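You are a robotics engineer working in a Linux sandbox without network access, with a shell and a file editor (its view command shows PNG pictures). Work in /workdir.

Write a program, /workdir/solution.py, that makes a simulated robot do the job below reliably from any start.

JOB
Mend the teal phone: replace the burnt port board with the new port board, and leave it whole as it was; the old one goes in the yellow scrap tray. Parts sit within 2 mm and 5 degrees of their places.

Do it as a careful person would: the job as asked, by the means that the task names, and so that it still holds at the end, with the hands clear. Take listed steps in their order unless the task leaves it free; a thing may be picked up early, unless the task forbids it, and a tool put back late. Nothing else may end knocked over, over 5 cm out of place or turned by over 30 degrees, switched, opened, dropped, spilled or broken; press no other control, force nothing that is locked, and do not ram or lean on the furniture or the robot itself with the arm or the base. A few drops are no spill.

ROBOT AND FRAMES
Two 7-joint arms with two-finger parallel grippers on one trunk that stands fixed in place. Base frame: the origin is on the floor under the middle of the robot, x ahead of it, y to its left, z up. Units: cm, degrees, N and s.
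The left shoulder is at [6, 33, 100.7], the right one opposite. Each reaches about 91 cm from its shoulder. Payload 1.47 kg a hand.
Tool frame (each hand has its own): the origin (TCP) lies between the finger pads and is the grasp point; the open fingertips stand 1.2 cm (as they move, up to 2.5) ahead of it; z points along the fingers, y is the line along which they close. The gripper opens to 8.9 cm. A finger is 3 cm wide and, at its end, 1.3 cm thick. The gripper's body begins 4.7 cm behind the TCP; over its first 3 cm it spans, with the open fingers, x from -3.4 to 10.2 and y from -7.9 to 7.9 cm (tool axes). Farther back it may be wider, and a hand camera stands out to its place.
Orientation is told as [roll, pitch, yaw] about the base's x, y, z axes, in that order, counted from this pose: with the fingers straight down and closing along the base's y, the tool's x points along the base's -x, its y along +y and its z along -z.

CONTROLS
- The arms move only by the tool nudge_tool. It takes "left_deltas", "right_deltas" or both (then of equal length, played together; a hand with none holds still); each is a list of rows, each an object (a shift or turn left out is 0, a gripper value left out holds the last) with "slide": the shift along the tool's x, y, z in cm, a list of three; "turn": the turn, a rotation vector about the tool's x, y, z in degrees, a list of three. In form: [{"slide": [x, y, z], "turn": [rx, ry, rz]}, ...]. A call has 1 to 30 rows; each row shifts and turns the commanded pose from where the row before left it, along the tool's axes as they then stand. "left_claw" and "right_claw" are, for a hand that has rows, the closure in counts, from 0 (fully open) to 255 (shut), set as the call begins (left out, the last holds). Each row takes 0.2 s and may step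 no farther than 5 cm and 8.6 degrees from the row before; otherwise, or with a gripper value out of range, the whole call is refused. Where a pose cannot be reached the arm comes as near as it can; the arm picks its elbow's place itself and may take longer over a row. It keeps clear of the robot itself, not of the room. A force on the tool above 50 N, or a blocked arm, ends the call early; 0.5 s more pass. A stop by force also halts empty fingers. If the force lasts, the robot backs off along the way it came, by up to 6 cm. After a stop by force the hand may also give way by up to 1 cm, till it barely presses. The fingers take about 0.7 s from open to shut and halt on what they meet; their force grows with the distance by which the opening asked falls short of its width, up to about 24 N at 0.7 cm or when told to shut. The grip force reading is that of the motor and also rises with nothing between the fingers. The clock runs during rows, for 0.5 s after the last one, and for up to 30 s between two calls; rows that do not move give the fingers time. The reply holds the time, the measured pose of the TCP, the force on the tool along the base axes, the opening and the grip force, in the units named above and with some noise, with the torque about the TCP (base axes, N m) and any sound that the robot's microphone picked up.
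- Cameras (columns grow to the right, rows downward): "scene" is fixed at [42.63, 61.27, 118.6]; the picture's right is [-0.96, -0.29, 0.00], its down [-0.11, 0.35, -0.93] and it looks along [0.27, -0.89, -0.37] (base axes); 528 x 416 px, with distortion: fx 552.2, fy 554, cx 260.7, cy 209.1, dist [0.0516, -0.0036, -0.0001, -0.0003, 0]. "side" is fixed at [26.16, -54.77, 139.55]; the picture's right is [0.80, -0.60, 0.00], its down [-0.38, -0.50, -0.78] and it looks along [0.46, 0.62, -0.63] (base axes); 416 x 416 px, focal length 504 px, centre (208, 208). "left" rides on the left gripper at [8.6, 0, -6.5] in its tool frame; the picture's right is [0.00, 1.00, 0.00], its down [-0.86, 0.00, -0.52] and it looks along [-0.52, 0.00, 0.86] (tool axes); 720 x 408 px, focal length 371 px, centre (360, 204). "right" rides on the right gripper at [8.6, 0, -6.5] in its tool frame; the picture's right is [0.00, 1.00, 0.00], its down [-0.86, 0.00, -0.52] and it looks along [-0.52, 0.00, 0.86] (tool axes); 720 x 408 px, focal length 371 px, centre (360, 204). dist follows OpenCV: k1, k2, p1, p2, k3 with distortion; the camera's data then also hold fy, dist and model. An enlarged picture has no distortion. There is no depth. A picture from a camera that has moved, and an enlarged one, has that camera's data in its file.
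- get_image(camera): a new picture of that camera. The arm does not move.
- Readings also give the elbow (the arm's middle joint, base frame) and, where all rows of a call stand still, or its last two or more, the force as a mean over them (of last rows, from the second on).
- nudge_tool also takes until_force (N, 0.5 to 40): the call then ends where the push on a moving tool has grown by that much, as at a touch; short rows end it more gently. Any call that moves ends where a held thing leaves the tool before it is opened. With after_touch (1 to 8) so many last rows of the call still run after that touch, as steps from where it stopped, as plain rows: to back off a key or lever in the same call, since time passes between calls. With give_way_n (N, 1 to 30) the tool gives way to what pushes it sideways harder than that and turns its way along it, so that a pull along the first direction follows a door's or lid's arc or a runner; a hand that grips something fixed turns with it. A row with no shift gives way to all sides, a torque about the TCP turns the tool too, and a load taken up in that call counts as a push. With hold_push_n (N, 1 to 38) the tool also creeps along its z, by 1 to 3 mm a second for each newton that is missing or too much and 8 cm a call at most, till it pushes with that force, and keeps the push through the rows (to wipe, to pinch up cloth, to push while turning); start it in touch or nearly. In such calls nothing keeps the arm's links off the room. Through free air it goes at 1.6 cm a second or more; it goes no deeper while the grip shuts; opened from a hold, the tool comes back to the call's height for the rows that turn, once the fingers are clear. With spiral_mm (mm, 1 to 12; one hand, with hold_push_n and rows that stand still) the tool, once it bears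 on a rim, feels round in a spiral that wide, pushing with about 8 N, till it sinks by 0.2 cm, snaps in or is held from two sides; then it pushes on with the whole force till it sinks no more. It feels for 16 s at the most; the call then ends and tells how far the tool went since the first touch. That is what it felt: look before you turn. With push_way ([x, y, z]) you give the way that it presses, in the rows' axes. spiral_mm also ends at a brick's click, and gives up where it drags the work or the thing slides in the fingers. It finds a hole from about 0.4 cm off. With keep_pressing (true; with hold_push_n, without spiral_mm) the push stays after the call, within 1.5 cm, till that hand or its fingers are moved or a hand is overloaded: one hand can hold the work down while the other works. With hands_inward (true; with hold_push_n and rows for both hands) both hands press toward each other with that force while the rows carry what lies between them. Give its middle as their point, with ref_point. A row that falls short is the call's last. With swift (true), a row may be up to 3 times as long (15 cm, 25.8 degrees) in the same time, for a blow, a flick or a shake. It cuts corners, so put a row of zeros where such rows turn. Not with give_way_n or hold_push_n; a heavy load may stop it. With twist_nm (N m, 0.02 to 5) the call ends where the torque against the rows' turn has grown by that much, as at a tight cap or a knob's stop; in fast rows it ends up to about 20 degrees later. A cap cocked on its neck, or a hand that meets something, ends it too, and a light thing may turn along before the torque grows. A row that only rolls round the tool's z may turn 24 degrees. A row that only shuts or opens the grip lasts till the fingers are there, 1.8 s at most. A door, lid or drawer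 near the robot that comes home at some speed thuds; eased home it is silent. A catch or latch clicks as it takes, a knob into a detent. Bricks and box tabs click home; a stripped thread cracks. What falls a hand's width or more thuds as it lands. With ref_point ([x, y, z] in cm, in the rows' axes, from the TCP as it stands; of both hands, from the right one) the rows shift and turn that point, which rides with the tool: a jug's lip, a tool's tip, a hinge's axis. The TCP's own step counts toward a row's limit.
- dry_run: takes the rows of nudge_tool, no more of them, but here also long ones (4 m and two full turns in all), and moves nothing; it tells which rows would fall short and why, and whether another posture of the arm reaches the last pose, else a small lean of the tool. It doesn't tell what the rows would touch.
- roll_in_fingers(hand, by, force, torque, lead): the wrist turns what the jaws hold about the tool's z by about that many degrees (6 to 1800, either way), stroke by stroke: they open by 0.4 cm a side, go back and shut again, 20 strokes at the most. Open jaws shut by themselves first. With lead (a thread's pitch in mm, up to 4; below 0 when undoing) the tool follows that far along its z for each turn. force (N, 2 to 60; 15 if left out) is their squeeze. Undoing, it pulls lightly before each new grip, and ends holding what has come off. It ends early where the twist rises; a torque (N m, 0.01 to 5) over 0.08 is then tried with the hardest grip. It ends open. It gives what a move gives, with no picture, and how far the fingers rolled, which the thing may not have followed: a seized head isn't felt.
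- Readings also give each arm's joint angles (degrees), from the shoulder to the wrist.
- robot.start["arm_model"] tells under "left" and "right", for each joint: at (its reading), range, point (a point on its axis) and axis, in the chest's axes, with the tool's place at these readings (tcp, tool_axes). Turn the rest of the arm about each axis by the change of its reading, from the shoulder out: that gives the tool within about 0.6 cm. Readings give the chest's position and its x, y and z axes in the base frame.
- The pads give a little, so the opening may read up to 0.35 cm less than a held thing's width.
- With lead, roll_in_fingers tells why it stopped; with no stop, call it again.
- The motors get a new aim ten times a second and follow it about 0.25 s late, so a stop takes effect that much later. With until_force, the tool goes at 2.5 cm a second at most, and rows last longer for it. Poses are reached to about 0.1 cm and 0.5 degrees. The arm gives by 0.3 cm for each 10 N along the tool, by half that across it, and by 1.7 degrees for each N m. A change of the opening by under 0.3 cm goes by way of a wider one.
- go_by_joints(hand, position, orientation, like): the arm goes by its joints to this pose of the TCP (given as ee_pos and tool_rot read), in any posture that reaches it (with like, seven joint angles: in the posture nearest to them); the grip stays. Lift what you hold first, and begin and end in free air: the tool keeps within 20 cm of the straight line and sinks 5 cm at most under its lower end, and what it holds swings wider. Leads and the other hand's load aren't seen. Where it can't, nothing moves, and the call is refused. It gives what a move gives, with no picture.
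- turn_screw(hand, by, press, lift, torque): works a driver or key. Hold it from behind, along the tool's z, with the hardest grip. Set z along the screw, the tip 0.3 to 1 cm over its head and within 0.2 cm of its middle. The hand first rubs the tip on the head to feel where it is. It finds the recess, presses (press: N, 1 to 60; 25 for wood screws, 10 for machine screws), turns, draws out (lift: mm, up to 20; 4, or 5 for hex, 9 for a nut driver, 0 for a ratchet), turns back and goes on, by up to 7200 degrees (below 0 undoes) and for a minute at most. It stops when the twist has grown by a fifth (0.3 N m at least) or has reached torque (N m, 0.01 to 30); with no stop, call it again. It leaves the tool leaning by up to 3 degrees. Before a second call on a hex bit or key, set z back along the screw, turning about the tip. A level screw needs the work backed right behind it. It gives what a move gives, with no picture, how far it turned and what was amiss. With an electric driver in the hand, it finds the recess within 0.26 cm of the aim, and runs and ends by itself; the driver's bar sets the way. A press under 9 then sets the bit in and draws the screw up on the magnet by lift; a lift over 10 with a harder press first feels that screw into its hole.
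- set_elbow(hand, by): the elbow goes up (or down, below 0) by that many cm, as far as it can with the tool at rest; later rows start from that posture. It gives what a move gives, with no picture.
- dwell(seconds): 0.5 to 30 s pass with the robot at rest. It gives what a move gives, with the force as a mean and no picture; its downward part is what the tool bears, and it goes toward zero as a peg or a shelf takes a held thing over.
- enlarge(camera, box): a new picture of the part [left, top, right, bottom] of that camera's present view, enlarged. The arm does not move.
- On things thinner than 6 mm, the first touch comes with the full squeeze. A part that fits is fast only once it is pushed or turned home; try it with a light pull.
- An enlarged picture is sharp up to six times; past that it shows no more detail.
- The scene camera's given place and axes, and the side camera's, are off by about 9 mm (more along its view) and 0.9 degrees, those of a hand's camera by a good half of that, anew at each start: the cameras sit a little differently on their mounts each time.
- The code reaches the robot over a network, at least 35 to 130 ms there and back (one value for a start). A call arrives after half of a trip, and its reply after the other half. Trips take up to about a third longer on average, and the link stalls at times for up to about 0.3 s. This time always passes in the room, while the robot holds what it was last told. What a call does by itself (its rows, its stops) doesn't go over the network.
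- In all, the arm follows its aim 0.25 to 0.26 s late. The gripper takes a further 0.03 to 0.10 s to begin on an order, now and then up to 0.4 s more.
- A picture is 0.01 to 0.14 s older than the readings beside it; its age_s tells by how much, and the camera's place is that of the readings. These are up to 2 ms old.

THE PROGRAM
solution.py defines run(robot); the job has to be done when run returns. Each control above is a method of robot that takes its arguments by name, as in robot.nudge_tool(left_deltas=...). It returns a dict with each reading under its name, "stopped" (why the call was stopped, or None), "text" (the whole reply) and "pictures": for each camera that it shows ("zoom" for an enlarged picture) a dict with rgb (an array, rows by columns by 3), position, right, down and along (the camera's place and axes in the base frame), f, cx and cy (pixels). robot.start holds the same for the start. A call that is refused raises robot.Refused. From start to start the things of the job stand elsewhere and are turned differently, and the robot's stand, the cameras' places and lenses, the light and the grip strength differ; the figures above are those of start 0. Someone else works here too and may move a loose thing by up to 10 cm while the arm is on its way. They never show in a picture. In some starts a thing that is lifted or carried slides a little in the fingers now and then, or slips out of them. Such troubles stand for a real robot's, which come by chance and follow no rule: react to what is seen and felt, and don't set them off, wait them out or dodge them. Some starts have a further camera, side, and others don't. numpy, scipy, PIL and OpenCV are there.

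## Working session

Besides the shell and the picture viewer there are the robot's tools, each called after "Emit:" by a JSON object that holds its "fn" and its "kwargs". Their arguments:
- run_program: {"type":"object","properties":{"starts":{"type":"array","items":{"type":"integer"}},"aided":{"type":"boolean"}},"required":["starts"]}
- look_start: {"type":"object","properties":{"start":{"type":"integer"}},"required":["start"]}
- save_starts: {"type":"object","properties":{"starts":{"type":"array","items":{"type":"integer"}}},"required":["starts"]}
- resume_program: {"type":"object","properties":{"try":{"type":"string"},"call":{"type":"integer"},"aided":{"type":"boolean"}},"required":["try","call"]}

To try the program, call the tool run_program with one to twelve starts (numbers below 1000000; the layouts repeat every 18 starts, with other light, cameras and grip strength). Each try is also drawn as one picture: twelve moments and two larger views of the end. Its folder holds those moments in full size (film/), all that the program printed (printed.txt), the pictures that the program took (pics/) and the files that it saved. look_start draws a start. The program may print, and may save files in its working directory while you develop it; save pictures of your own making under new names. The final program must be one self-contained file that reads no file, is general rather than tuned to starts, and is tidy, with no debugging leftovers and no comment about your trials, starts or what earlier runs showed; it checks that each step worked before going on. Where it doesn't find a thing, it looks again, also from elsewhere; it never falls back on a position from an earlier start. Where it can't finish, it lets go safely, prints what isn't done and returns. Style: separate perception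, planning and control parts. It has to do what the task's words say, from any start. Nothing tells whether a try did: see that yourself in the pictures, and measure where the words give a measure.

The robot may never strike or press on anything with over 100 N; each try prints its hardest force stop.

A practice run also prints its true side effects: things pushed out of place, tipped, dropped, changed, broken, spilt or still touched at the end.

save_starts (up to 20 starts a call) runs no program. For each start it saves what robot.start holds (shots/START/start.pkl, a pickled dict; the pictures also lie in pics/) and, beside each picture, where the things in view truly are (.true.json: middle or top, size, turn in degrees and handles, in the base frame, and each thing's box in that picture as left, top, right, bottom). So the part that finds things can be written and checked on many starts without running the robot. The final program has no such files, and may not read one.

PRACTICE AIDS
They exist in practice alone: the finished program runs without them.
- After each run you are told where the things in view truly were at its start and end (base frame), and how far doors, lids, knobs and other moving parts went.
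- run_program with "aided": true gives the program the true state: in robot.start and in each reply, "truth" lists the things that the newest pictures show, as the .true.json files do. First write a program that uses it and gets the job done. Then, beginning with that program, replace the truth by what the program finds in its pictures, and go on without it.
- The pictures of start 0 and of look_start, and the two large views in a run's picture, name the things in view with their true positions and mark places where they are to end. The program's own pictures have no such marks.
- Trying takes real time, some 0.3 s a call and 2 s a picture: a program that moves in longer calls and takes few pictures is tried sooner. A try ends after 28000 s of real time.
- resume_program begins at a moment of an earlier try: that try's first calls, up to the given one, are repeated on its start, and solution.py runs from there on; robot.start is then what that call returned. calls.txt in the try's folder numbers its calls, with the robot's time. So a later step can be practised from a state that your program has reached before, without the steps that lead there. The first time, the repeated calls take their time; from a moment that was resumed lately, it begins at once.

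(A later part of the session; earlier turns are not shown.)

```bash
cd /workdir; cat src/10_geometry.py src/15_robot.py src/20_shapes.py src/25_parts.py
```

```text
import contextlib
import itertools
import math
import re
from collections import namedtuple

import cv2
import numpy as np
from scipy import ndimage
from scipy.spatial.transform import Rotation

# ======================================================================
# Geometry: poses are 4 x 4 matrices, in cm and degrees
# ======================================================================

UP = np.array([0.0, 0.0, 1.0])
FINGERS_DOWN = np.diag([-1.0, 1.0, -1.0])


def turn(vector):
    return Rotation.from_rotvec(vector, degrees=True).as_matrix()


def turn_of(rotation):
    return Rotation.from_matrix(rotation).as_rotvec(degrees=True)


def pose(position=(0, 0, 0), rotation=np.eye(3)):
    result = np.eye(4)
    result[:3, :3], result[:3, 3] = rotation, position
    return result


def flat(x, y, z, yaw=0.0):
    return pose((x, y, z), turn(UP * yaw))


def inverse(frame):
    return pose(-frame[:3, :3].T @ frame[:3, 3], frame[:3, :3].T)


def apply(frame, points):
    return np.asarray(points, float) @ frame[:3, :3].T + frame[:3, 3]


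def shifted(frame, vector):
    return pose(frame[:3, 3] + vector, frame[:3, :3])


def nudged(frame, change):
    """The frame shifted by change[:3] and turned by change[3:], in its own axes."""
    return frame @ pose(change[:3], turn(change[3:]))


def difference(frame, other):
    """The change that nudges frame onto other."""
    between = inverse(frame) @ other
    return np.r_[between[:3, 3], turn_of(between[:3, :3])]


def yaw_of(frame):
    return math.degrees(math.atan2(frame[1, 0], frame[0, 0]))


def tilt_of(frame):
    return math.degrees(math.acos(np.clip(frame[2, 2], -1, 1)))


def is_flipped(frame):
    return bool(frame[2, 2] < 0)


def norm(vector):
    return float(np.linalg.norm(vector))


def unit(vector):
    return np.asarray(vector, float) / max(norm(vector), 1e-9)


def swing(start, end):
    """The shortest rotation vector that takes one direction to another."""
    axis = np.cross(start, end)
    return unit(axis) * math.degrees(math.atan2(norm(axis), np.dot(start, end)))


def tool_rotation(yaw, lean=(0, 0, 0)):
    """Fingers down, turned by yaw about the vertical, then leant by a level rotation vector."""
    return turn(lean) @ turn(UP * yaw) @ FINGERS_DOWN


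def yaw_and_lean(tool):
    lean = swing(-UP, tool[:3, 2])
    return yaw_of(turn(-lean) @ tool[:3, :3] @ FINGERS_DOWN), lean


def upright(tool):
    return pose(tool[:3, 3], tool_rotation(yaw_and_lean(tool)[0]))


def levelled(frame):
    """The frame without its tilt, whichever side is up."""
    up = frame[:3, 2] * np.sign(frame[2, 2])
    return pose(frame[:3, 3], turn(swing(up, UP)) @ frame[:3, :3])


def corners_of(boxes):
    return np.array([corner for box in boxes for corner in itertools.product(*box.T)])


def boxes_meet(frame, boxes, other_frame, other_boxes):
    """Whether any box of one set cuts any of the other; a box is its lowest and its highest corner."""
    first, second = frame[:3, :3].T, other_frame[:3, :3].T
    axes = np.r_[first, second, np.cross(first[:, None], second).reshape(9, 3)]
    (middle, half), (other_middle, other_half) = (
        (apply(place, corners.mean(1)) @ axes.T, np.ptp(corners, axis=1) / 2 @ np.abs(axes @ place[:3, :3]).T)
        for place, corners in ((frame, boxes), (other_frame, other_boxes)))
    return bool((np.abs(middle[:, None] - other_middle) <= half[:, None] + other_half + 1e-9).all(2).any())


# ======================================================================
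# The robot's build
# ======================================================================

CAMERA_MOUNT = pose((8.6, 0, -6.5), turn((0, -31.15, 0)) @ turn((0, 0, 90)))
CLEAR_SIGHT = (22, 0)
OPENINGS = (0, 1.9, 3.67, 4.68, 5.8, 6.47, 7.5, 8.9)
TIP_REACHES = (2.45, 2.51, 2.45, 2.34, 2.15, 1.99, 1.75, 1.24)
CLAW_COUNTS = (255, 200, 150, 120, 90, 70, 40, 0)
WIDE_OPEN = OPENINGS[-1]
FINGER_HALF_WIDTH, FINGER_THICKNESS = 1.45, 1.3
GRIPPER_BODY = np.array([[(-3.6, -8.1, -7.7), (10.4, 8.1, -4.5)], [(-5.5, -8.1, -25.0), (11.5, 8.1, -7.7)]])

# Poses in free air for the left hand, mirrored for the right: x, y, z and yaw, and the joint angles to be near.
READY = (52, 20, 100, 90), (45, 20, -25, 110, 10, 65, -75)
PARKED = (34, 42, 103, 90), (5, -10, -10, 120, 0, 70, -90)


def tip_reach(opening):
    """How far the fingertips stand ahead of the TCP."""
    return float(np.interp(opening, OPENINGS, TIP_REACHES))


class Arm:
    """Which tool poses one arm can take."""

    def __init__(self, start, side):
        model = start["arm_model"][side]
        points = np.array(model["point"])
        wrist = np.array(model["tool_axes"]) @ (points[5] - model["tcp"])
        self.side = side
        self.sign = 1 if side == "left" else -1
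        self.shoulder = start["chest position"] + points[0] @ np.array(start["chest axes"])
        self.length = norm(points[3] - points[0]) + norm(points[5] - points[3])
        self.wrist_back, self.wrist_aside = -wrist[2], norm(wrist[:2])

    def wound(self, yaw):
        """The yaw counted the way the last joint gets there."""
        return self.sign * ((self.sign * yaw + 15) % 360 - 15)

    def slack(self, tool):
        """The reach that is left at this pose, in cm; below 0 where the pose can't be taken."""
        near_other_hand = norm(tool[:2, 3] * (1, -self.sign) - PARKED[0][:2]) < 28
        if near_other_hand or not 25 <= self.sign * self.wound(yaw_and_lean(tool)[0]) <= 305:
            return -99.0
        x, y, z = apply(inverse(tool), self.shoulder)
        return self.length - 0.3 - math.hypot(math.hypot(x, y) - self.wrist_aside, z + self.wrist_back)

    def slack_at(self, point):
        return self.slack(pose(point, tool_rotation(180)))


def finger_boxes(narrowest, widest, margin=0.0):
    """The room that the fingers take as they move between two openings, in the tool's frame."""
    inner, outer, tip = narrowest / 2, widest / 2 + FINGER_THICKNESS + margin, tip_reach(narrowest)
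    half = FINGER_HALF_WIDTH + margin
    boxes = np.array([[(-half, inner, tip - 1.6), (half, outer, tip)],
                      [(-half, inner, -5.0), (half, outer + 1.1, tip - 1.6)]])
    return np.r_[boxes, np.sort(boxes * (1, -1, 1), axis=1)]


# ======================================================================
# What the things look like
# ======================================================================

Block = namedtuple("Block", "x y z colour corner", defaults=(None, 0.0))
Hold = namedtuple("Hold", "x y yaw width")


def shade(rgb):
    """Colour as two tints and a brightness, on a scale where light changes it little."""
    red, green, blue = np.moveaxis(np.log(np.asarray(rgb, np.float32) + 20), -1, 0)
    return np.stack([1.1 * (red - green), 0.9 * (blue - green), 0.18 * (red + green + blue)], -1)


def unlikeness(shades, model):
    """How far shades are from a model's shade; gloss may wash out nearly half of its tint."""
    tint = model[..., :2]
    share = np.clip((shades[..., :2] * tint).sum(-1) / (np.square(tint).sum(-1) + 1e-6), 0.6, 1.1)
    return np.hypot(np.linalg.norm(shades[..., :2] - share[..., None] * tint, axis=-1), shades[..., 2] - model[..., 2])


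def outline(block, spacing):
    """Points round a block, clear of its corners, each with its outward direction."""
    points, outward = [], []
    for across, along in ((0, 1), (1, 0)):
        low, high = block[along]
        clear = max(block.corner, 0.15 * min(high - low, 0.8))
        count = max(1, round((high - low - 2 * clear) / spacing))
        for place in low + clear + (high - low - 2 * clear) * (np.arange(count) + 0.5) / count:
            for edge, sign in zip(block[across], (-1, 1)):
                points.append(np.eye(3)[across] * edge + np.eye(3)[along] * place)
                outward.append(np.eye(3)[across] * sign)
    return np.array(points), np.array(outward)


def bounds(blocks):
    """The blocks' lowest and highest corners."""
    return np.array([block[:3] for block in blocks], float).transpose(0, 2, 1)


def screened(points, eye, boxes):
    """Which points have one of the boxes between them and the eye."""
    way = (eye - points)[:, None] + 1e-9
    low, high = (boxes[:, 0] - points[:, None]) / way, (boxes[:, 1] - points[:, None]) / way
    return (np.maximum(np.minimum(low, high).max(2), 0) < np.maximum(low, high).min(2)).any(1)


class Shape:
    """A thing as blocks about the middle of its foot, with the holds by which it may be taken, best first.

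    The first block has the thing's main colour. One with no height is a print; one with no colour only takes room.
    """

    def __init__(self, name, blocks, holds=()):
        self.name, self.holds = name, holds
        self.blocks = [block for block in blocks if block.colour]
        self.colours = list(dict.fromkeys(block.colour for block in self.blocks))
        self.boxes = bounds([block for block in blocks if block.z[1] > block.z[0]])
        self.low, self.high = self.boxes[:, 0].min(0), self.boxes[:, 1].max(0)
        self.middle = (self.low + self.high) / 2
        self.radius = norm(self.high - self.middle)
        self.corners = corners_of(np.array([(self.low, self.high)]))
        columns = []
        for block in self.blocks:
            points, outward = outline(block, min(0.3, self.radius / 16))
            printed = block.z[0] == block.z[1]
            for height, face in ((block.z[1], 1), (block.z[0], -1))[:1 if printed else 2]:
                columns += [(point + UP * height, way, face, printed, shade(block.colour), len(points) ** -0.5)
                            for point, way in zip(points, outward)]
        self.points, self.outward, self.face, self.printed, self.shades, self.weights = map(np.array, zip(*columns))

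    def side_up(self, flipped):
        """The thing's frame as it lies on a level surface at the origin."""
        return pose(UP * self.high[2], FINGERS_DOWN * (-1, -1, 1)) if flipped else np.eye(4)

    def centre(self, place):
        return apply(place, self.middle)

    def lowest(self, place):
        return apply(place, self.corners)[:, 2].min()

    def edges_seen_from(self, eye):
        """The edge points that show as a print's border or a block's silhouette."""
        to_eye = eye - self.points
        face_shows = to_eye[:, 2] * self.face > 0
        side_shows = (to_eye * self.outward).sum(1) > 0
        shows = np.where(self.printed, face_shows, face_shows != side_shows)
        just_outside = self.points + 0.02 * self.outward + 0.02 * UP * np.sign(to_eye[:, 2:])
        return np.flatnonzero(shows & ~screened(just_outside, eye, self.boxes))

    def stencil(self, cell, flipped):
        """The view from above as weights, a layer for each colour.

        The first layer sums to one inside the outline, and counts against its colour in a ring round it.
        The other layers together sum to less than one, the more the larger their colours show.
        """
        steps = np.arange(-(count := math.ceil(self.radius / cell) + 3), count + 1) * cell
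        x, y = np.meshgrid(steps, -steps if flipped else steps)
        layers = np.zeros((*x.shape, len(self.colours)), np.float32)
        for block in sorted(self.blocks, key=lambda block: -block.z[0] if flipped else block.z[1]):
            inside = (block.x[0] < x) & (x < block.x[1]) & (block.y[0] < y) & (y < block.y[1])
            layers[inside] = np.eye(len(self.colours))[self.colours.index(block.colour)]
        covered = layers.any(2)
        ring = ndimage.binary_dilation(covered, iterations=3) & ~ndimage.binary_dilation(covered)
        layers[..., 0] = layers[..., 0] / layers[..., 0].sum() - 2 * ring / ring.sum()
        layers[..., 1:] /= math.sqrt(layers[..., 1:].sum() * covered.sum()) + 1
        return layers


def mark(x, y, z, colour):
    return Block(x, y, (z, z), colour)


def mirrored(x, y, z):
    """A colourless block and its mirror image across the x axis."""
    return [Block(x, y, z), Block(x, (-y[1], -y[0]), z)]


def port_board(name, base, metal, pad):
    return Shape(name, [
        Block((-0.8, 0.8), (-1.9, 1.9), (0, 0.11), base, 0.2),
        Block((-0.14, 0.78), (-0.68, 0.68), (0.11, 0.43), metal),
        Block((-0.77, -0.25), (-0.38, 0.38), (0.11, 0.42), metal),
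        Block((0.01, 0.39), (1.11, 1.49), (0.11, 0.21), pad),
        Block((0.2, 0.5), (-1.6, -0.9), (0.11, 0.18), BLACK),
    ], [Hold(0, y, 90, 1.6) for y in (0, -1, 1)])


TEAL, BLACK, CREAM, WHITE = (45, 145, 135), (42, 42, 40), (225, 215, 180), (215, 212, 208)
GREY, ORANGE, COPPER, YELLOW = (92, 95, 93), (218, 145, 48), (228, 155, 85), (205, 158, 25)

COVER = Shape("cover", [
    Block((-6.19, 6.19), (-2.89, 2.89), (0, 0.8), TEAL, 0.7),
    mark((4.0, 5.49), (0.32, 2.1), 0.87, BLACK),
], [Hold(x, 0, 0, 5.8) for x in (0, -2, 2, -4, 4)])
BATTERY = Shape("battery", [
    mark((-1.97, 2.75), (-2.2, 2.2), 0.52, ORANGE),
    mark((-2.95, -1.97), (-2.19, 2.19), 0.52, CREAM),
    Block((-2.95, 2.95), (-2.2, 2.2), (0, 0.5)),
], [Hold(x, 0, 0, 4.4) for x in (0, -1.5, 1.5)] + [Hold(0, y, 90, 5.9) for y in (0, -1, 1)])
FRAME = Shape("frame", [
    Block((-5.97, -3.48), (-2.61, 2.61), (0, 0.59), GREY, 0.5),
    Block((2.61, 5.97), (-2.61, 2.61), (0, 0.59), GREY, 0.5),
    Block((-3.48, 2.61), (-2.34, 2.34), (0.05, 0.13), GREY, 1.2),
    mark((-5.42, -4.02), (-1.9, -0.1), 0.635, CREAM),
    mark((-5.26, -4.18), (-1.73, -0.26), 0.635, BLACK),
    mark((3.77, 5.49), (-2.0, 0.21), 0.635, COPPER),
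    *mirrored((-3.4, -2.4), (2.25, 2.45), (0, 0.4)), *mirrored((1.6, 2.6), (2.25, 2.45), (0, 0.4)),
], [Hold(x, 0, 0, 5.22) for x in (4.3, -4.7)])
NEW_BOARD = port_board("new board", (48, 95, 148), (215, 210, 200), (225, 190, 80))
BURNT_BOARD = port_board("burnt board", (62, 48, 40), (95, 80, 58), (150, 115, 45))
REST = Shape("board rest", [Block((-1.7, 1.7), (-2.9, 2.9), (0, 0.3), WHITE),
                            *mirrored((-0.45, 0.45), (0.75, 1.6), (0, 1.2))])
TRAY = Shape("scrap tray", [Block((-5, 5), (-4, 4), (0, 1.75), YELLOW, 0.8)])
TRAY_WALLS = bounds([*mirrored((-5, 5), (3.7, 4), (0, 1.8)), Block((-5, 5), (-4, 4), (0, 0.4)),
                     Block((-5, -4.7), (-4, 4), (0, 1.8)), Block((4.7, 5), (-4, 4), (0, 1.8))])
TRAY_FLOOR = 0.4

# The opened phone in its holder, in the frame of the cover as it sits on the phone.
PHONE_HEIGHT = 2.15
PHONE = Shape("phone", [
    Block((-6.21, 6.21), (-2.9, 2.9), (-0.22, -0.04), BLACK, 0.7),
    mark((-1.83, 2.21), (-0.42, 2.02), 0, WHITE),
    mark((-4.03, 3.25), (-1.57, -0.83), 0, (215, 135, 50)),
    Block((3.25, 5.6), (-2.1, 2.1), (-0.05, 0.35)),
    *mirrored((-6.05, -3.9), (1.55, 2.15), (-0.05, 0.23)),
    Block((-5.9, 5.9), (-2.6, 2.6), (-0.2, -0.01)),
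    Block((-7.5, 7.5), (-2.9, 2.9), (-1.4, -0.15)),
    Block((-8.45, 8.45), (-2.95, 2.95), (-2.2, -1.35)),
    Block((-10.35, 10.35), (-1.15, 1.15), (-2.2, -1.2)),
    Block((7.5, 10.0), (-0.6, 0.6), (-1.4, -0.2)),
])
SEATS = {COVER: flat(0, 0, 0), BATTERY: flat(-0.41, 0, 0.15), FRAME: flat(0, 0, 0),
         NEW_BOARD: flat(-4.97, 0, 0), BURNT_BOARD: flat(-4.97, 0, 0)}
```

```bash
cd /workdir; cat src/30_perception.py
```

```text
# ======================================================================
# Perception
# ======================================================================

LIKELY, SURE = 0.45, 0.65
LEANS = ((22, 0), (-22, 0), (0, 18), (0, -18))


class Eye:
    """How far a hand camera truly sits from its given place."""

    LEEWAY = (0.5,) * 6

    def __init__(self):
        self.error = np.zeros(6)
        self.calibrated = False


class View:
    """One picture of a hand camera."""

    def __init__(self, picture, tool, eye, opening):
        self.tool, self.mount = tool, tool @ CAMERA_MOUNT
        self.eye, self.focal = eye, picture["f"]
        self.centre = np.array([picture["cx"], picture["cy"]]) - 0.5
        self.rgb = cv2.GaussianBlur(np.asarray(picture["rgb"], np.float32), (0, 0), 0.7)
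        self.size = np.array(self.rgb.shape[1::-1])
        self.fingers = finger_boxes(opening - 0.1, opening, margin=0.2)
        self.open_part = np.ones(self.rgb.shape[:2], np.float32)
        for box in self.fingers:
            corners, _ = self.project(self.tool, corners_of([box]))
            cv2.fillConvexPoly(self.open_part, cv2.convexHull(corners.astype(np.int32)), 0)

    @property
    def camera(self):
        return nudged(self.mount, self.eye.error)

    def project(self, frame, points):
        """The pixels and depths of points given in a frame."""
        seen = apply(inverse(self.camera) @ frame, points)
        depth = np.maximum(seen[..., 2], 1.0)
        return self.centre + self.focal * seen[..., :2] / depth[..., None], depth

    def shows(self, frame, points, border=3):
        """Which points lie in the picture and not behind a finger."""
        pixels, _ = self.project(frame, points)
        to_tool = inverse(self.tool)
        hidden = screened(apply(to_tool @ frame, points), (to_tool @ self.camera)[:3, 3], self.fingers)
        return ((pixels > border) & (pixels < self.size - 1 - border)).all(1) & ~hidden


def sample(image, pixels, beyond=cv2.BORDER_REPLICATE):
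    """The image's values at rows and columns of pixels."""
    return cv2.remap(image, pixels.astype(np.float32), None, cv2.INTER_LINEAR, borderMode=beyond)


Edges = namedtuple("Edges", "view index planes found")


def find_edges(view, shape, place, span):
    """Looks for each of the shape's edge points up to span (cm) to either side of where it is expected.

    An edge that is found gives a plane through the camera, in which that point has to lie.
    """
    index = shape.edges_seen_from((inverse(place) @ view.camera)[:3, 3])
    index = index[view.shows(place, shape.points[index], border=8)]
    if not len(index):
        return Edges(view, index, np.zeros((0, 3)), np.zeros(0, bool))
    points, outward = shape.points[index], shape.outward[index]
    pixels, depth = view.project(place, points)
    along = view.project(place, points + 0.1 * np.cross(UP, outward))[0] - pixels
    normals = along[:, ::-1] * (1, -1) / (np.linalg.norm(along, axis=1, keepdims=True) + 1e-9)
    inward = np.where(shape.printed[index], 0, shape.face[index])[:, None] * UP + outward
    normals *= -np.sign(((view.project(place, points - 0.1 * inward)[0] - pixels) * normals).sum(1))[:, None]
    reach = max(3.0, span * view.focal / depth.mean())
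    offsets = np.arange(-math.ceil(reach) - 5, math.ceil(reach) + 6)
    profile = sample(view.rgb, pixels[:, None] + offsets[:, None] * normals[:, None])
    shades = shade(profile)
    unlike = unlikeness(shades, shape.shades[index][:, None])
    inner, outer = unlike[:, 2:-8], unlike[:, 8:-2]
    step = np.linalg.norm(shades[:, 7:-3] - shades[:, 3:-7], axis=2)
    score = step * np.exp(-(inner / 0.55) ** 2) * np.clip((outer - inner) / 0.15 + 0.3, 0, 1)
    best = np.argmax(score * np.exp(-0.5 * (offsets[5:-5] / reach) ** 2), axis=1)
    rows = np.arange(len(index))
    window = best[:, None] + np.arange(2, 9)
    slope = np.linalg.norm(np.diff(profile[rows[:, None], window], axis=1), axis=2) ** 2 + 1e-6
    shift = (slope * (offsets[window[:, :-1]] + 0.5)).sum(1) / slope.sum(1)
    planes = np.c_[normals, -(((pixels - view.centre) * normals).sum(1) + shift) / view.focal]
    return Edges(view, index, planes, score[rows, best] > 0.06)


def edge_gaps(edges, shape, place):
    """How far each edge point is from its plane, and how that changes as the place or the camera is nudged."""
    to_camera = inverse(edges.view.camera) @ place
    points = shape.points[edges.index]
    seen, planes = apply(to_camera, points), edges.planes @ to_camera[:3, :3]
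    slopes = np.c_[planes, np.radians(np.cross(points, planes)),
                   -edges.planes, -np.radians(np.cross(seen, edges.planes))]
    return (seen * edges.planes).sum(1), slopes


Fit = namedtuple("Fit", "place quality")
FREE = (3, 3, 3, 30, 30, 30)
LEVEL = (3, 3, 3, 0.01, 0.01, 30)
LYING = (3, 3, 0.01, 0.01, 0.01, 30)


def align(shape, place, guess, sets, scales, leeway, calibrate):
    """Moves the shape, and with calibrate the camera too, till its edge points lie in their planes."""
    eye = sets[0].view.eye
    firmness = 1 / np.r_[leeway, eye.LEEWAY if calibrate else np.full(6, 1e-6)] ** 2
    found = np.concatenate([edges.found for edges in sets])
    for scale in scales:
        gaps, slopes = map(np.concatenate, zip(*(edge_gaps(edges, shape, place) for edges in sets)))
        weighted = slopes.T * found * (scale / (scale ** 2 + gaps ** 2)) ** 2
        offset = np.r_[difference(guess, place), eye.error * calibrate]
        change = -np.linalg.solve(weighted @ slopes + np.diag(firmness), weighted @ gaps + firmness * offset)
        place = nudged(place, change[:6])
        eye.error = eye.error + change[6:] * calibrate
    weights = np.concatenate([shape.weights[edges.index] for edges in sets])
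    return Fit(place, float(weights @ (found & (np.abs(gaps) < 2 * scales[-1])) / (weights.sum() + 2)))


def fit(shape, guess, views, leeway=FREE, span=None, calibrate=False):
    """Where the views show the shape, up to span from the guess; the quality is the share of edges that agree.

    leeway tells how far it may lie from the guess, along and about its own axes.
    """
    best = Fit(guess, 0.0)
    for reach in np.geomspace(span or 0.25 + 0.1 * shape.radius, 0.06 + 0.007 * shape.radius, 4):
        sets = [find_edges(view, shape, best.place, reach) for view in views]
        best = align(shape, best.place, guess, sets, reach / np.array([2, 3, 4]), leeway, calibrate)
    return best


def best_of(*fits):
    return max(fits, key=lambda found: found.quality)


def either_way_round(shape, guesses, views, leeway=FREE):
    """The best fit from any of the guesses, each also tried turned end for end."""
    guesses = [nudged(guess, (0, 0, 0, 0, 0, yaw)) for guess in guesses for yaw in (0, 180)]
    return best_of(*(fit(shape, guess, views, leeway) for guess in guesses))


def identify(shape, views, guess, heights):
    """How the shape lies in close views: as guessed, or else anywhere near; a part also upside down or leaning."""
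    leeway, flips, leans = (FREE, (False, True), LEANS) if shape.holds else (LYING, (False,), ())
    best = either_way_round(shape, [guess], views, leeway)
    if best.quality < SURE:
        guesses = [candidate.place for flipped in flips
                   for candidate in scan(shape, views, guess[:3, 3], 3, heights, (flipped,))[:1]]
        guesses += [nudged(place, (0, 0, 0, *lean, 0)) for place in guesses for lean in leans]
        best = best_of(best, *(either_way_round(shape, [place], views, leeway) for place in guesses))
    if is_flipped(best.place):
        # From below a part shows little but its outline, and that fits it the right way up as well.
        turned_over = nudged(best.place, (0, 0, sum(shape.blocks[0].z), 0, 180, 0))
        best = best_of(Fit(best.place, 0.9 * best.quality), either_way_round(shape, [turned_over], views))
    level = levelled(best.place)
    if shape.holds and norm(difference(best.place, level)[3:]) < 1 + 4 / shape.radius:
        return fit(shape, level, views, LEVEL, span=0.15)
    return best


def calibrate_eye(shape, views, guess):
    """Finds the camera's true mount, and the shape's place, from views of a level shape from all round."""
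    sets = []
    for view in views:
        guesses = [candidate.place for candidate in scan(shape, [view], guess[:3, 3], 3, [shape.lowest(guess)])[:1]]
        own = either_way_round(shape, guesses + [guess], [view])
        if own.quality > LIKELY and norm(difference(own.place, guess)[3:]) < 20:
            sets.append(find_edges(view, shape, own.place, 0.1))
    if len(sets) < 5:
        return Fit(guess, 0.0)
    place = align(shape, guess, guess, sets, np.geomspace(2, 0.03, 10), LEVEL, True).place
    return fit(shape, levelled(place), views, LEVEL, span=0.15, calibrate=True)


def ground_grid(centre, reach, cell, height):
    """Points of a level square, in rows along y and columns along x."""
    steps = np.arange(-(count := round(reach / cell)), count + 1) * cell
    return np.stack(np.broadcast_arrays(centre[0] + steps, centre[1] + steps[:, None], height), -1)


def top_view(view, grid):
    """The shades that a view shows at a grid's points, and where it shows any."""
    pixels, _ = view.project(np.eye(4), grid)
    return shade(sample(view.rgb, pixels)), sample(view.open_part, pixels, cv2.BORDER_CONSTANT) > 0.9


def likeness(shape, views, grid):
    """For each of the shape's colours, how much each point of the grid looks like it in the views."""
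    total, count = 0.0, 0.3
    for shades, shown in (top_view(view, grid) for view in views):
        unlike = unlikeness(shades, shade(shape.colours)[:, None, None])
        total, count = total + np.exp(-(unlike / 0.3) ** 2) * shown, count + shown
    return (total / count).astype(np.float32)


def match(layers, stencil, yaw):
    """How well the stencil, turned by yaw, matches at each point: the main colour must, the others should."""
    half = len(stencil) // 2
    spin = cv2.getRotationMatrix2D((half, half), -yaw, 1)
    main, *others = (cv2.filter2D(layer, -1, cv2.warpAffine(weights, spin, weights.shape))
                     for layer, weights in zip(layers, np.moveaxis(stencil, 2, 0)) if weights.any())
    return main * (1 - stencil[..., 1:].sum() + sum(others))


Candidate = namedtuple("Candidate", "place score")


def scan(shape, views, centre, reach, heights, flips=(False,)):
    """Where, by its colours, the shape may lie level with its foot at one of the heights; the likeliest first."""
    cell, yaws, found = shape.radius / 9, range(0, 360, 15), []
    for flipped, height in itertools.product(flips, heights):
        top = shape.high[2] - shape.blocks[0].z[0] if flipped else shape.blocks[0].z[1]
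        grid = ground_grid(centre, reach + shape.radius, cell, height + top)
        layers, stencil = likeness(shape, views, grid), shape.stencil(cell, flipped)
        scores = np.array([match(layers, stencil, yaw) for yaw in yaws])
        best = scores.max(0)
        for row, column in np.argwhere((best == ndimage.maximum_filter(best, 9)) & (best > 0.1)):
            place = flat(*grid[row, column, :2], height, yaws[scores[:, row, column].argmax()])
            found.append(Candidate(place @ shape.side_up(flipped), best[row, column]))
    kept = []
    for candidate in sorted(found, key=lambda candidate: -candidate.score)[:100]:
        if all(norm(candidate.place[:2, 3] - other.place[:2, 3]) > shape.radius for other in kept):
            kept.append(candidate)
    return kept


class Mat:
    """Which parts of the work mat round the phone are bare."""

    CELL = 0.5

    def __init__(self, phone, level):
        self.grid = ground_grid(phone[:3, 3], 36, self.CELL, level)
        self.near = np.linalg.norm(self.grid[..., :2] - phone[:2, 3], axis=2) < 15
        self.bare = np.zeros(self.near.shape, bool)

    def update(self, views):
        seen, bare = np.zeros((2, *self.bare.shape), bool)
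        for shades, shown in (top_view(view, self.grid) for view in views):
            if (shown & self.near).sum() > self.near.sum() / 3:
                unlike = (shades - np.median(shades[shown & self.near], axis=0)) * (1, 1, 0.4)
                seen, bare = seen | shown, bare | shown & (np.linalg.norm(unlike, axis=2) < 0.22)
        self.bare = np.where(seen, bare, self.bare)
```

```bash
cd /workdir; cat src/40_planning.py
```

```text
# ======================================================================
# Planning
# ======================================================================

FINGER_GAP = 0.5
Grip = namedtuple("Grip", "in_hand width cost")
Target = namedtuple("Target", "place cost")
Move = namedtuple("Move", "arm grip target goal", defaults=(None,))


class Bench:
    """Where the phone and the loose things were last seen."""

    def __init__(self, phone):
        self.phone, self.level = phone, phone[2, 3] - PHONE_HEIGHT
        self.fast = {COVER, BATTERY, FRAME, BURNT_BOARD}
        self.places = {part: self.seat(part) for part in self.fast}
        self.mat = Mat(phone, self.level)
        self.failed_grips = []

    def seat(self, part):
        return self.phone @ SEATS[part]

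    def note(self, thing, place):
        self.places[thing] = place
        if thing is NEW_BOARD and tilt_of(place) < 3 and abs(place[2, 3] - self.level - REST.high[2]) < 0.3:
            self.places[REST] = shifted(levelled(place), -UP * REST.high[2])

    def heights(self, thing):
        """The heights at which a thing may lie: on the mat, and a part also on something or on the phone."""
        return self.level + np.array([0, REST.high[2], PHONE_HEIGHT] if thing.holds else [0])

    def obstacles(self, but=None):
        """The boxes of everything but one thing, each set with its frame; the table comes first."""
        table = (flat(0, 0, self.level), np.array([[(0, -200, -10), (200, 200, 0)]], float))
        return [table, (self.phone, PHONE.boxes)] + [(place, TRAY_WALLS if thing is TRAY else thing.boxes)
                                                     for thing, place in self.places.items() if thing is not but]

    def is_clear(self, frame, boxes, but):
        return not any(boxes_meet(frame, boxes, *obstacle) for obstacle in self.obstacles(but))

    def can_lie(self, thing, place):
        """Whether a place that pictures suggest is a possible one: not in the air, nor upside down within a thing."""
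        buried = is_flipped(place) and not self.is_clear(pose(thing.centre(place)), np.zeros((1, 2, 3)), thing)
        return -0.8 < thing.lowest(place) - self.level < PHONE_HEIGHT + 1.2 and not buried

    def safe_height(self, but=None):
        """The height above which a thing may be carried anywhere."""
        return 0.6 + max(apply(place, corners_of(boxes))[:, 2].max() for place, boxes in self.obstacles(but))

    def room(self, but):
        """For each cell of the mat, how far it is from anything else; the back is left free for the hand."""
        grid = self.mat.grid
        bare = self.mat.bare & (grid[..., 0] < np.percentile(grid[self.mat.bare, 0], 99) - 2)
        for place, boxes in self.obstacles(but)[1:]:
            local = apply(inverse(levelled(place)), grid)[..., :2]
            bare &= ((local < boxes[:, 0, :2].min(0)) | (local > boxes[:, 1, :2].max(0))).any(2)
        return ndimage.distance_transform_edt(np.pad(bare, 1))[1:-1, 1:-1] * Mat.CELL


def viewpoint(arm, point, floor, distance, yaw, slant, sight=CLEAR_SIGHT):
    """A pose above the floor from which the hand's camera sees the point, or None.

    It is the one within reach that is nearest to the yaw and to the slant of the line of sight that are asked for.
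    sight is that line's angle from the fingers' direction, toward them and sideways.
    """
    line = turn((0, -sight[0], 0)) @ turn((sight[1], 0, 0)) @ UP
    options = itertools.product(range(30, 301, 15), range(-10, 41, 10))
    for yaw, slant in sorted(options, key=lambda option: abs(option[0] - yaw) + 3 * abs(option[1] - slant)):
        rotation = turn(UP * arm.sign * yaw) @ turn((0, sight[0] - slant, 0)) @ FINGERS_DOWN
        position = point - rotation @ (distance * line + CAMERA_MOUNT[:3, 3])
        tool = pose(np.maximum(position, (-np.inf, -np.inf, floor)), rotation)
        if arm.slack(tool) > 1.5:
            return tool
    return None


def lowest_point(part, grip, tool):
    """The height of the lowest point of the hand and of the part in it."""
    hand = apply(tool, corners_of(np.r_[finger_boxes(grip.width, grip.width + 2 * FINGER_GAP), GRIPPER_BODY]))
    return min(part.lowest(tool @ grip.in_hand), hand[:, 2].min())


def overhead(bench, part, grip, tool, more=0.0):
    """The tool's pose raised so that the part and the hand pass over everything."""
    return shifted(tool, UP * (max(bench.safe_height(part) - lowest_point(part, grip, tool), 1.0) + more))


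def by_way_of_upright(tool):
    """A hand that leans far is turned about the vertical only once it is upright."""
    return [upright(tool)] if norm(yaw_and_lean(tool)[1]) > 40 else []


def grips(part, flipped, pitches=(0, 7, -7, 20, -20, 35), rolls=(0, 4, -4, 10, -10)):
    """The ways to hold a part; each is a list of the same grip at lesser and lesser depth."""
    face = pose(UP * part.high[2]) if flipped else pose(rotation=FINGERS_DOWN)
    for (rank, hold), yaw, pitch, roll in itertools.product(enumerate(part.holds), (0, 180), pitches, rolls):
        foot = pose((hold.x, hold.y, 0)) @ face @ flat(0, 0, 0, hold.yaw + yaw)
        corner = FINGER_HALF_WIDTH * np.clip(pitch / 30, -1, 1)
        sunk = (FINGER_HALF_WIDTH - abs(corner)) * abs(math.sin(math.radians(pitch)))
        tips = pose(rotation=turn((roll, 0, 0)) @ turn((0, pitch, 0))) @ pose((corner, 0, -tip_reach(hold.width)))
        cost = 6 * (rank > 0) + rank + abs(pitch) + 2 * abs(roll)
        yield [Grip(inverse(foot @ pose(-UP * (rise + sunk)) @ tips), hold.width, cost + 30 * rise)
               for rise in np.arange(0.07, part.high[2] * 0.4 + 0.01, 0.07)]


def has_room(bench, part, tool, width, margin=0.0):
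    """Whether the hand can close on the part, and open again, without meeting anything else."""
    return bench.is_clear(tool, np.r_[finger_boxes(width, width + 2 * FINGER_GAP, margin), GRIPPER_BODY], part)


def grip_cost(bench, arm, part, place, grip):
    """How awkward it is to hold the part so at this place; infinite where it can't be done."""
    tool = place @ inverse(grip.in_hand)
    above = shifted(tool, 7 * UP)
    slack = min(arm.slack(stop) for stop in (tool, above, *by_way_of_upright(above)))
    if slack < 0.3 or not has_room(bench, part, tool, grip.width):
        return math.inf
    tight = not has_room(bench, part, tool, grip.width, margin=0.3)
    failures = sum((np.abs(difference(tool, failed)) < (0.4, 0.4, 0.4, 5, 5, 10)).all()
                   for failed in bench.failed_grips)
    return 3 * max(0, 2.5 - slack) + 4 * tight + 5 * failures


def pick_ups(bench, arms, part, options):
    """The cheapest grips by which the part can be taken where it lies; arms gives each arm's own cost."""
    place, ways = bench.places[part], []
    for arm, arm_cost in arms.items():
        own = []
        for depths in sorted(options, key=lambda depths: depths[0].cost):
            if len(own) < 20 and arm.slack(place @ inverse(depths[0].in_hand)) > 0:
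                costs = ((grip_cost(bench, arm, part, place, grip), grip) for grip in depths)
                own += itertools.islice(((arm_cost + grip.cost + cost, arm, grip)
                                         for cost, grip in costs if cost < math.inf), 1)
        ways += own
    return sorted(ways, key=lambda way: way[0])


def best_move(bench, part, ways, targets):
    """The cheapest way to carry the part to one of the targets in one go, or None."""
    best, lowest = None, math.inf
    for (pick_cost, arm, grip), target in sorted(itertools.product(ways, targets),
                                                 key=lambda pair: pair[0][0] + pair[1].cost):
        if pick_cost + target.cost >= lowest:
            break
        yaws = [arm.wound(yaw_and_lean(place @ inverse(grip.in_hand))[0])
                for place in (bench.places[part], target.place)]
        cost = pick_cost + target.cost + 0.04 * abs(yaws[1] - yaws[0])
        if cost < lowest and (cost := cost + grip_cost(bench, arm, part, target.place, grip)) < lowest:
            best, lowest = Move(arm, grip, target.place), cost
    return best


def mat_spots(bench, part, yaws):
    """Places for the part on the bare mat, the same side up as now; they cost more where the fingers are cramped."""
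    place, room = bench.places[part], bench.room(part)
    fingers = np.abs(turn(UP * part.holds[0].yaw)[:2, 1]) * (FINGER_GAP + FINGER_THICKNESS)
    cells, side_up = ground_grid((0, 0), part.radius + 2, Mat.CELL, 0), part.side_up(is_flipped(place))
    for yaw in yaws:
        own, wide = (ndimage.minimum_filter(room, footprint=(np.abs(cells @ turn(UP * yaw))[..., :2] <= half).all(2),
                                            mode="constant")[::2, ::2]
                     for half in (part.high[:2], part.high[:2] + fingers))
        for point, margin in zip(bench.mat.grid[::2, ::2][own > 0.9], wide[own > 0.9]):
            cramped = 2.5 * max(0, 3 - margin) + 15 * (margin < 0.9)
            yield Target(flat(*point, yaw) @ side_up, norm(point[:2] - place[:2, 3]) + cramped)


def cheapest(targets, condition, count=60):
    return list(itertools.islice(filter(condition, sorted(targets, key=lambda target: target.cost)), count))


def reach_test(bench, part):
    """A test whether an arm can take the part's best hold at a spot, and easily reach further places with it."""
    best = [depths[0] for depths in itertools.islice(grips(part, is_flipped(bench.places[part]), [0], [0]), 2)]

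    def reaches(arm, spot, *further, margin=0.0):
        return any(all(arm.slack(place @ inverse(grip.in_hand)) > 1.5 for place in (spot, *further))
                   and has_room(bench, part, spot @ inverse(grip.in_hand), grip.width, margin) for grip in best)

    return reaches


class Aside:
    """The goal of lying flat on the mat."""

    words = "onto the mat"

    def __init__(self, bench, part):
        self.bench, self.part, self.things = bench, part, [part]

    def is_met(self):
        place = self.bench.places[self.part]
        return abs(place[2, 2]) > 0.998 and abs(self.part.lowest(place) - self.bench.level) < 0.25

    def targets(self, arms):
        """Spots from which the same hand can put the part back, or else any that it reaches."""
        bench, part = self.bench, self.part
        spots = [Target(spot.place, spot.cost + 3 * (turned != 0))
                 for turned in (0, 90, -90) for spot in mat_spots(bench, part, [yaw_of(bench.phone) + turned])]
        reaches = reach_test(bench, part)
        return (cheapest(spots, lambda spot: any(reaches(arm, spot.place, bench.seat(part)) for arm in arms))
                or cheapest(spots, lambda spot: any(reaches(arm, spot.place) for arm in arms)))


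class InTray(Aside):
    """The goal of lying in the scrap tray."""

    words = "into the scrap tray"

    def __init__(self, bench, part):
        super().__init__(bench, part)
        self.things = [TRAY, part]

    def is_met(self):
        corners = apply(inverse(self.bench.places[TRAY]) @ self.bench.places[self.part], self.part.corners)
        return (np.abs(corners[:, :2]) < TRAY.high[:2] - 0.1).all() and corners[:, 2].min() < TRAY_FLOOR + 0.3

    def targets(self, arms):
        side_up = self.part.side_up(is_flipped(self.bench.places[self.part]))
        return [Target(self.bench.places[TRAY] @ flat(x, y, TRAY_FLOOR, yaw) @ side_up, 3 * math.hypot(x, y))
                for x, y in ((0, 0), (1.5, 0), (-1.5, 0), (0, 0.8), (0, -0.8)) for yaw in range(0, 360, 45)]


class InSeat(Aside):
    """The goal of sitting in its place in the phone; all parts but the board snap in."""

    words = "into its place"

    def __init__(self, bench, part):
        super().__init__(bench, part)
        self.things = [BURNT_BOARD, part]

    def is_within(self, *limits):
        return (np.abs(difference(self.bench.seat(self.part), self.bench.places[self.part])) < limits).all()

    def is_met(self):
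        if self.part is NEW_BOARD:
            return self.is_within(0.12, 0.12, 0.12, 2, 2, 3)
        return self.part in self.bench.fast and self.is_within(0.16, 0.16, 0.16, 3, 3, 3)

    def targets(self, arms):
        return [Target(self.bench.seat(self.part), 0)]


def plan_relay(bench, arms, part, ways, goals):
    """A move to a place on the mat from which one of the arms can go on to a goal, or as near one as it gets."""
    able, reaches = {arm for _, arm, _ in ways}, reach_test(bench, part)
    spots = [Target(spot.place, spot.cost + 1.2 * norm(spot.place[:2, 3] - goals[0].place[:2, 3]))
             for spot in mat_spots(bench, part, range(0, 360, 45))]
    spots = [spot for spot in spots if any(reaches(arm, spot.place) for arm in able)]
    onward = cheapest(spots, lambda spot: any(reaches(arm, spot.place, goal.place) for arm in arms for goal in goals))
    return best_move(bench, part, ways, onward or cheapest(spots, lambda spot: any(
        reaches(arm, spot.place) and arm.slack_at(goals[0].place[:3, 3]) > -4 for arm in arms)))


def plan_drag(bench, arms, part, target):
    """A move that slides the part to the target under the shut fingertips, or None."""
    place = bench.places[part]
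    top = part.centre(place) + UP * (part.high[2] / 2 / max(abs(place[2, 2]), 0.5) + tip_reach(0))
    fingers, options = np.r_[finger_boxes(0, 0, margin=0.1), GRIPPER_BODY], []
    for (arm, arm_cost), x, y, yaw in itertools.product(arms.items(), (0, -1, 1), (0, -1, 1), range(45, 300, 30)):
        tool = pose(top + levelled(place)[:3, :3] @ (x, y, 0), tool_rotation(arm.sign * yaw))
        cost = arm_cost + 5 * math.hypot(x, y) + 0.01 * abs(yaw - 180)
        options.append(Move(arm, Grip(inverse(tool) @ levelled(place), 0.0, cost), target))
    for move in sorted(options, key=lambda move: move.grip.cost):
        ends = [end @ inverse(move.grip.in_hand) for end in (levelled(place), target)]
        if all(move.arm.slack(tool) > 0.5 and bench.is_clear(tool, fingers, part) for tool in ends):
            return move
    return None


def plan_way_out(bench, arms, part):
    """A drag to the nearest place where the fingers get round a part that lies hemmed in, or None.

    Where there is no such place, the part is made to shove aside the burnt board if that is in its way.
    """
    place, reaches = bench.places[part], reach_test(bench, part)
    start = shifted(levelled(place), UP * (part.lowest(place) - part.lowest(levelled(place))))
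    options = []
    for distance, bearing, turned in itertools.product((1, 2, 3, 4, 6), range(0, 360, 20), (0, -20, 20, -40, 40)):
        way = turn(UP * bearing) @ (distance, 0, 0)
        stops = [shifted(nudged(start, (0, 0, 0, 0, 0, share * turned)), share * way) for share in (0.5, 0.75, 1)]
        options.append((distance + abs(turned) / 10 + 0.3 * norm((stops[-1] - bench.phone)[:2, 3]), stops))
    for _, stops in sorted(options, key=lambda option: option[0]):
        if (all(bench.is_clear(shifted(stop, 0.2 * UP), part.boxes, part) for stop in stops)
                and any(reaches(arm, shifted(stops[-1], 0.05 * UP), margin=0.2) for arm in arms)
                and (move := plan_drag(bench, arms, part, stops[-1]))):
            return move
    way = (bench.places[BURNT_BOARD] - start)[:3, 3] * (1, 1, 0)
    return plan_drag(bench, arms, part, shifted(start, way + 0.2 * UP)) if 0.5 < norm(way) < 5 else None


def stands(bench, arm, part, grip):
    """Places where a part that was taken upside down leans past the vertical, so that it topples the right way up."""
    room = bench.room(part)[::4, ::4]
    for yaw in (40, 65, 90, 270, 295):
        tool = pose(rotation=turn(UP * arm.sign * yaw) @ turn((0, -43, 0)) @ FINGERS_DOWN)
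        foot = (*part.centre(tool @ grip.in_hand)[:2], lowest_point(part, grip, tool) - 0.1)
        for point in bench.mat.grid[::4, ::4][room > 2 * part.radius]:
            yield Target(shifted(tool @ grip.in_hand, point - foot), norm(point[:2] - bench.places[part][:2, 3]))


def plan_turn_over(bench, arms, part, ways):
    """A move that turns the part right side up, or else one to a place that leaves the leaning hand room for it."""
    def reaching_out(arm, place, grip):
        tool = place @ inverse(grip.in_hand)
        return tool[:2, 2] @ unit(tool[:2, 3] - arm.shoulder[:2]) > 0.3

    options = sorted(grips(part, True, [62], [0]), key=lambda depths: -apply(depths[0].in_hand, part.middle)[2])[:2]
    for way in pick_ups(bench, arms, part, options):
        _, arm, grip = way
        if reaching_out(arm, bench.places[part], grip):
            if move := best_move(bench, part, [way], list(stands(bench, arm, part, grip))):
                return move
    return best_move(bench, part, ways, cheapest(mat_spots(bench, part, range(0, 360, 45)), lambda spot: any(
        reaching_out(arm, spot.place, depths[0]) and grip_cost(bench, arm, part, spot.place, depths[0]) < 1
        for arm in arms for depths in options), count=12))


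def plan_move(bench, arms, goal):
    """The part's next move, with the goal if it leads straight there; None if there is no way."""
    part, place = goal.part, bench.places[goal.part]
    to_seat, flipped = isinstance(goal, InSeat), is_flipped(place)
    if to_seat and part is NEW_BOARD and goal.is_within(0.6, 0.6, 0.4, 12, 12, 12):
        if move := plan_drag(bench, arms, part, bench.seat(part)):
            return move._replace(goal=goal)
    ways = pick_ups(bench, arms, part, list(grips(part, flipped)))
    if not ways:
        return plan_way_out(bench, arms, part)
    if to_seat and flipped:
        return plan_turn_over(bench, arms, part, ways)
    targets = goal.targets({arm for _, arm, _ in ways})
    square = [way for way in ways if not to_seat or way[2].in_hand[2, 2] < -0.98]
    if move := best_move(bench, part, square, targets):
        return move._replace(goal=goal)
    return plan_relay(bench, arms, part, ways, targets[:8]) if targets else None
```

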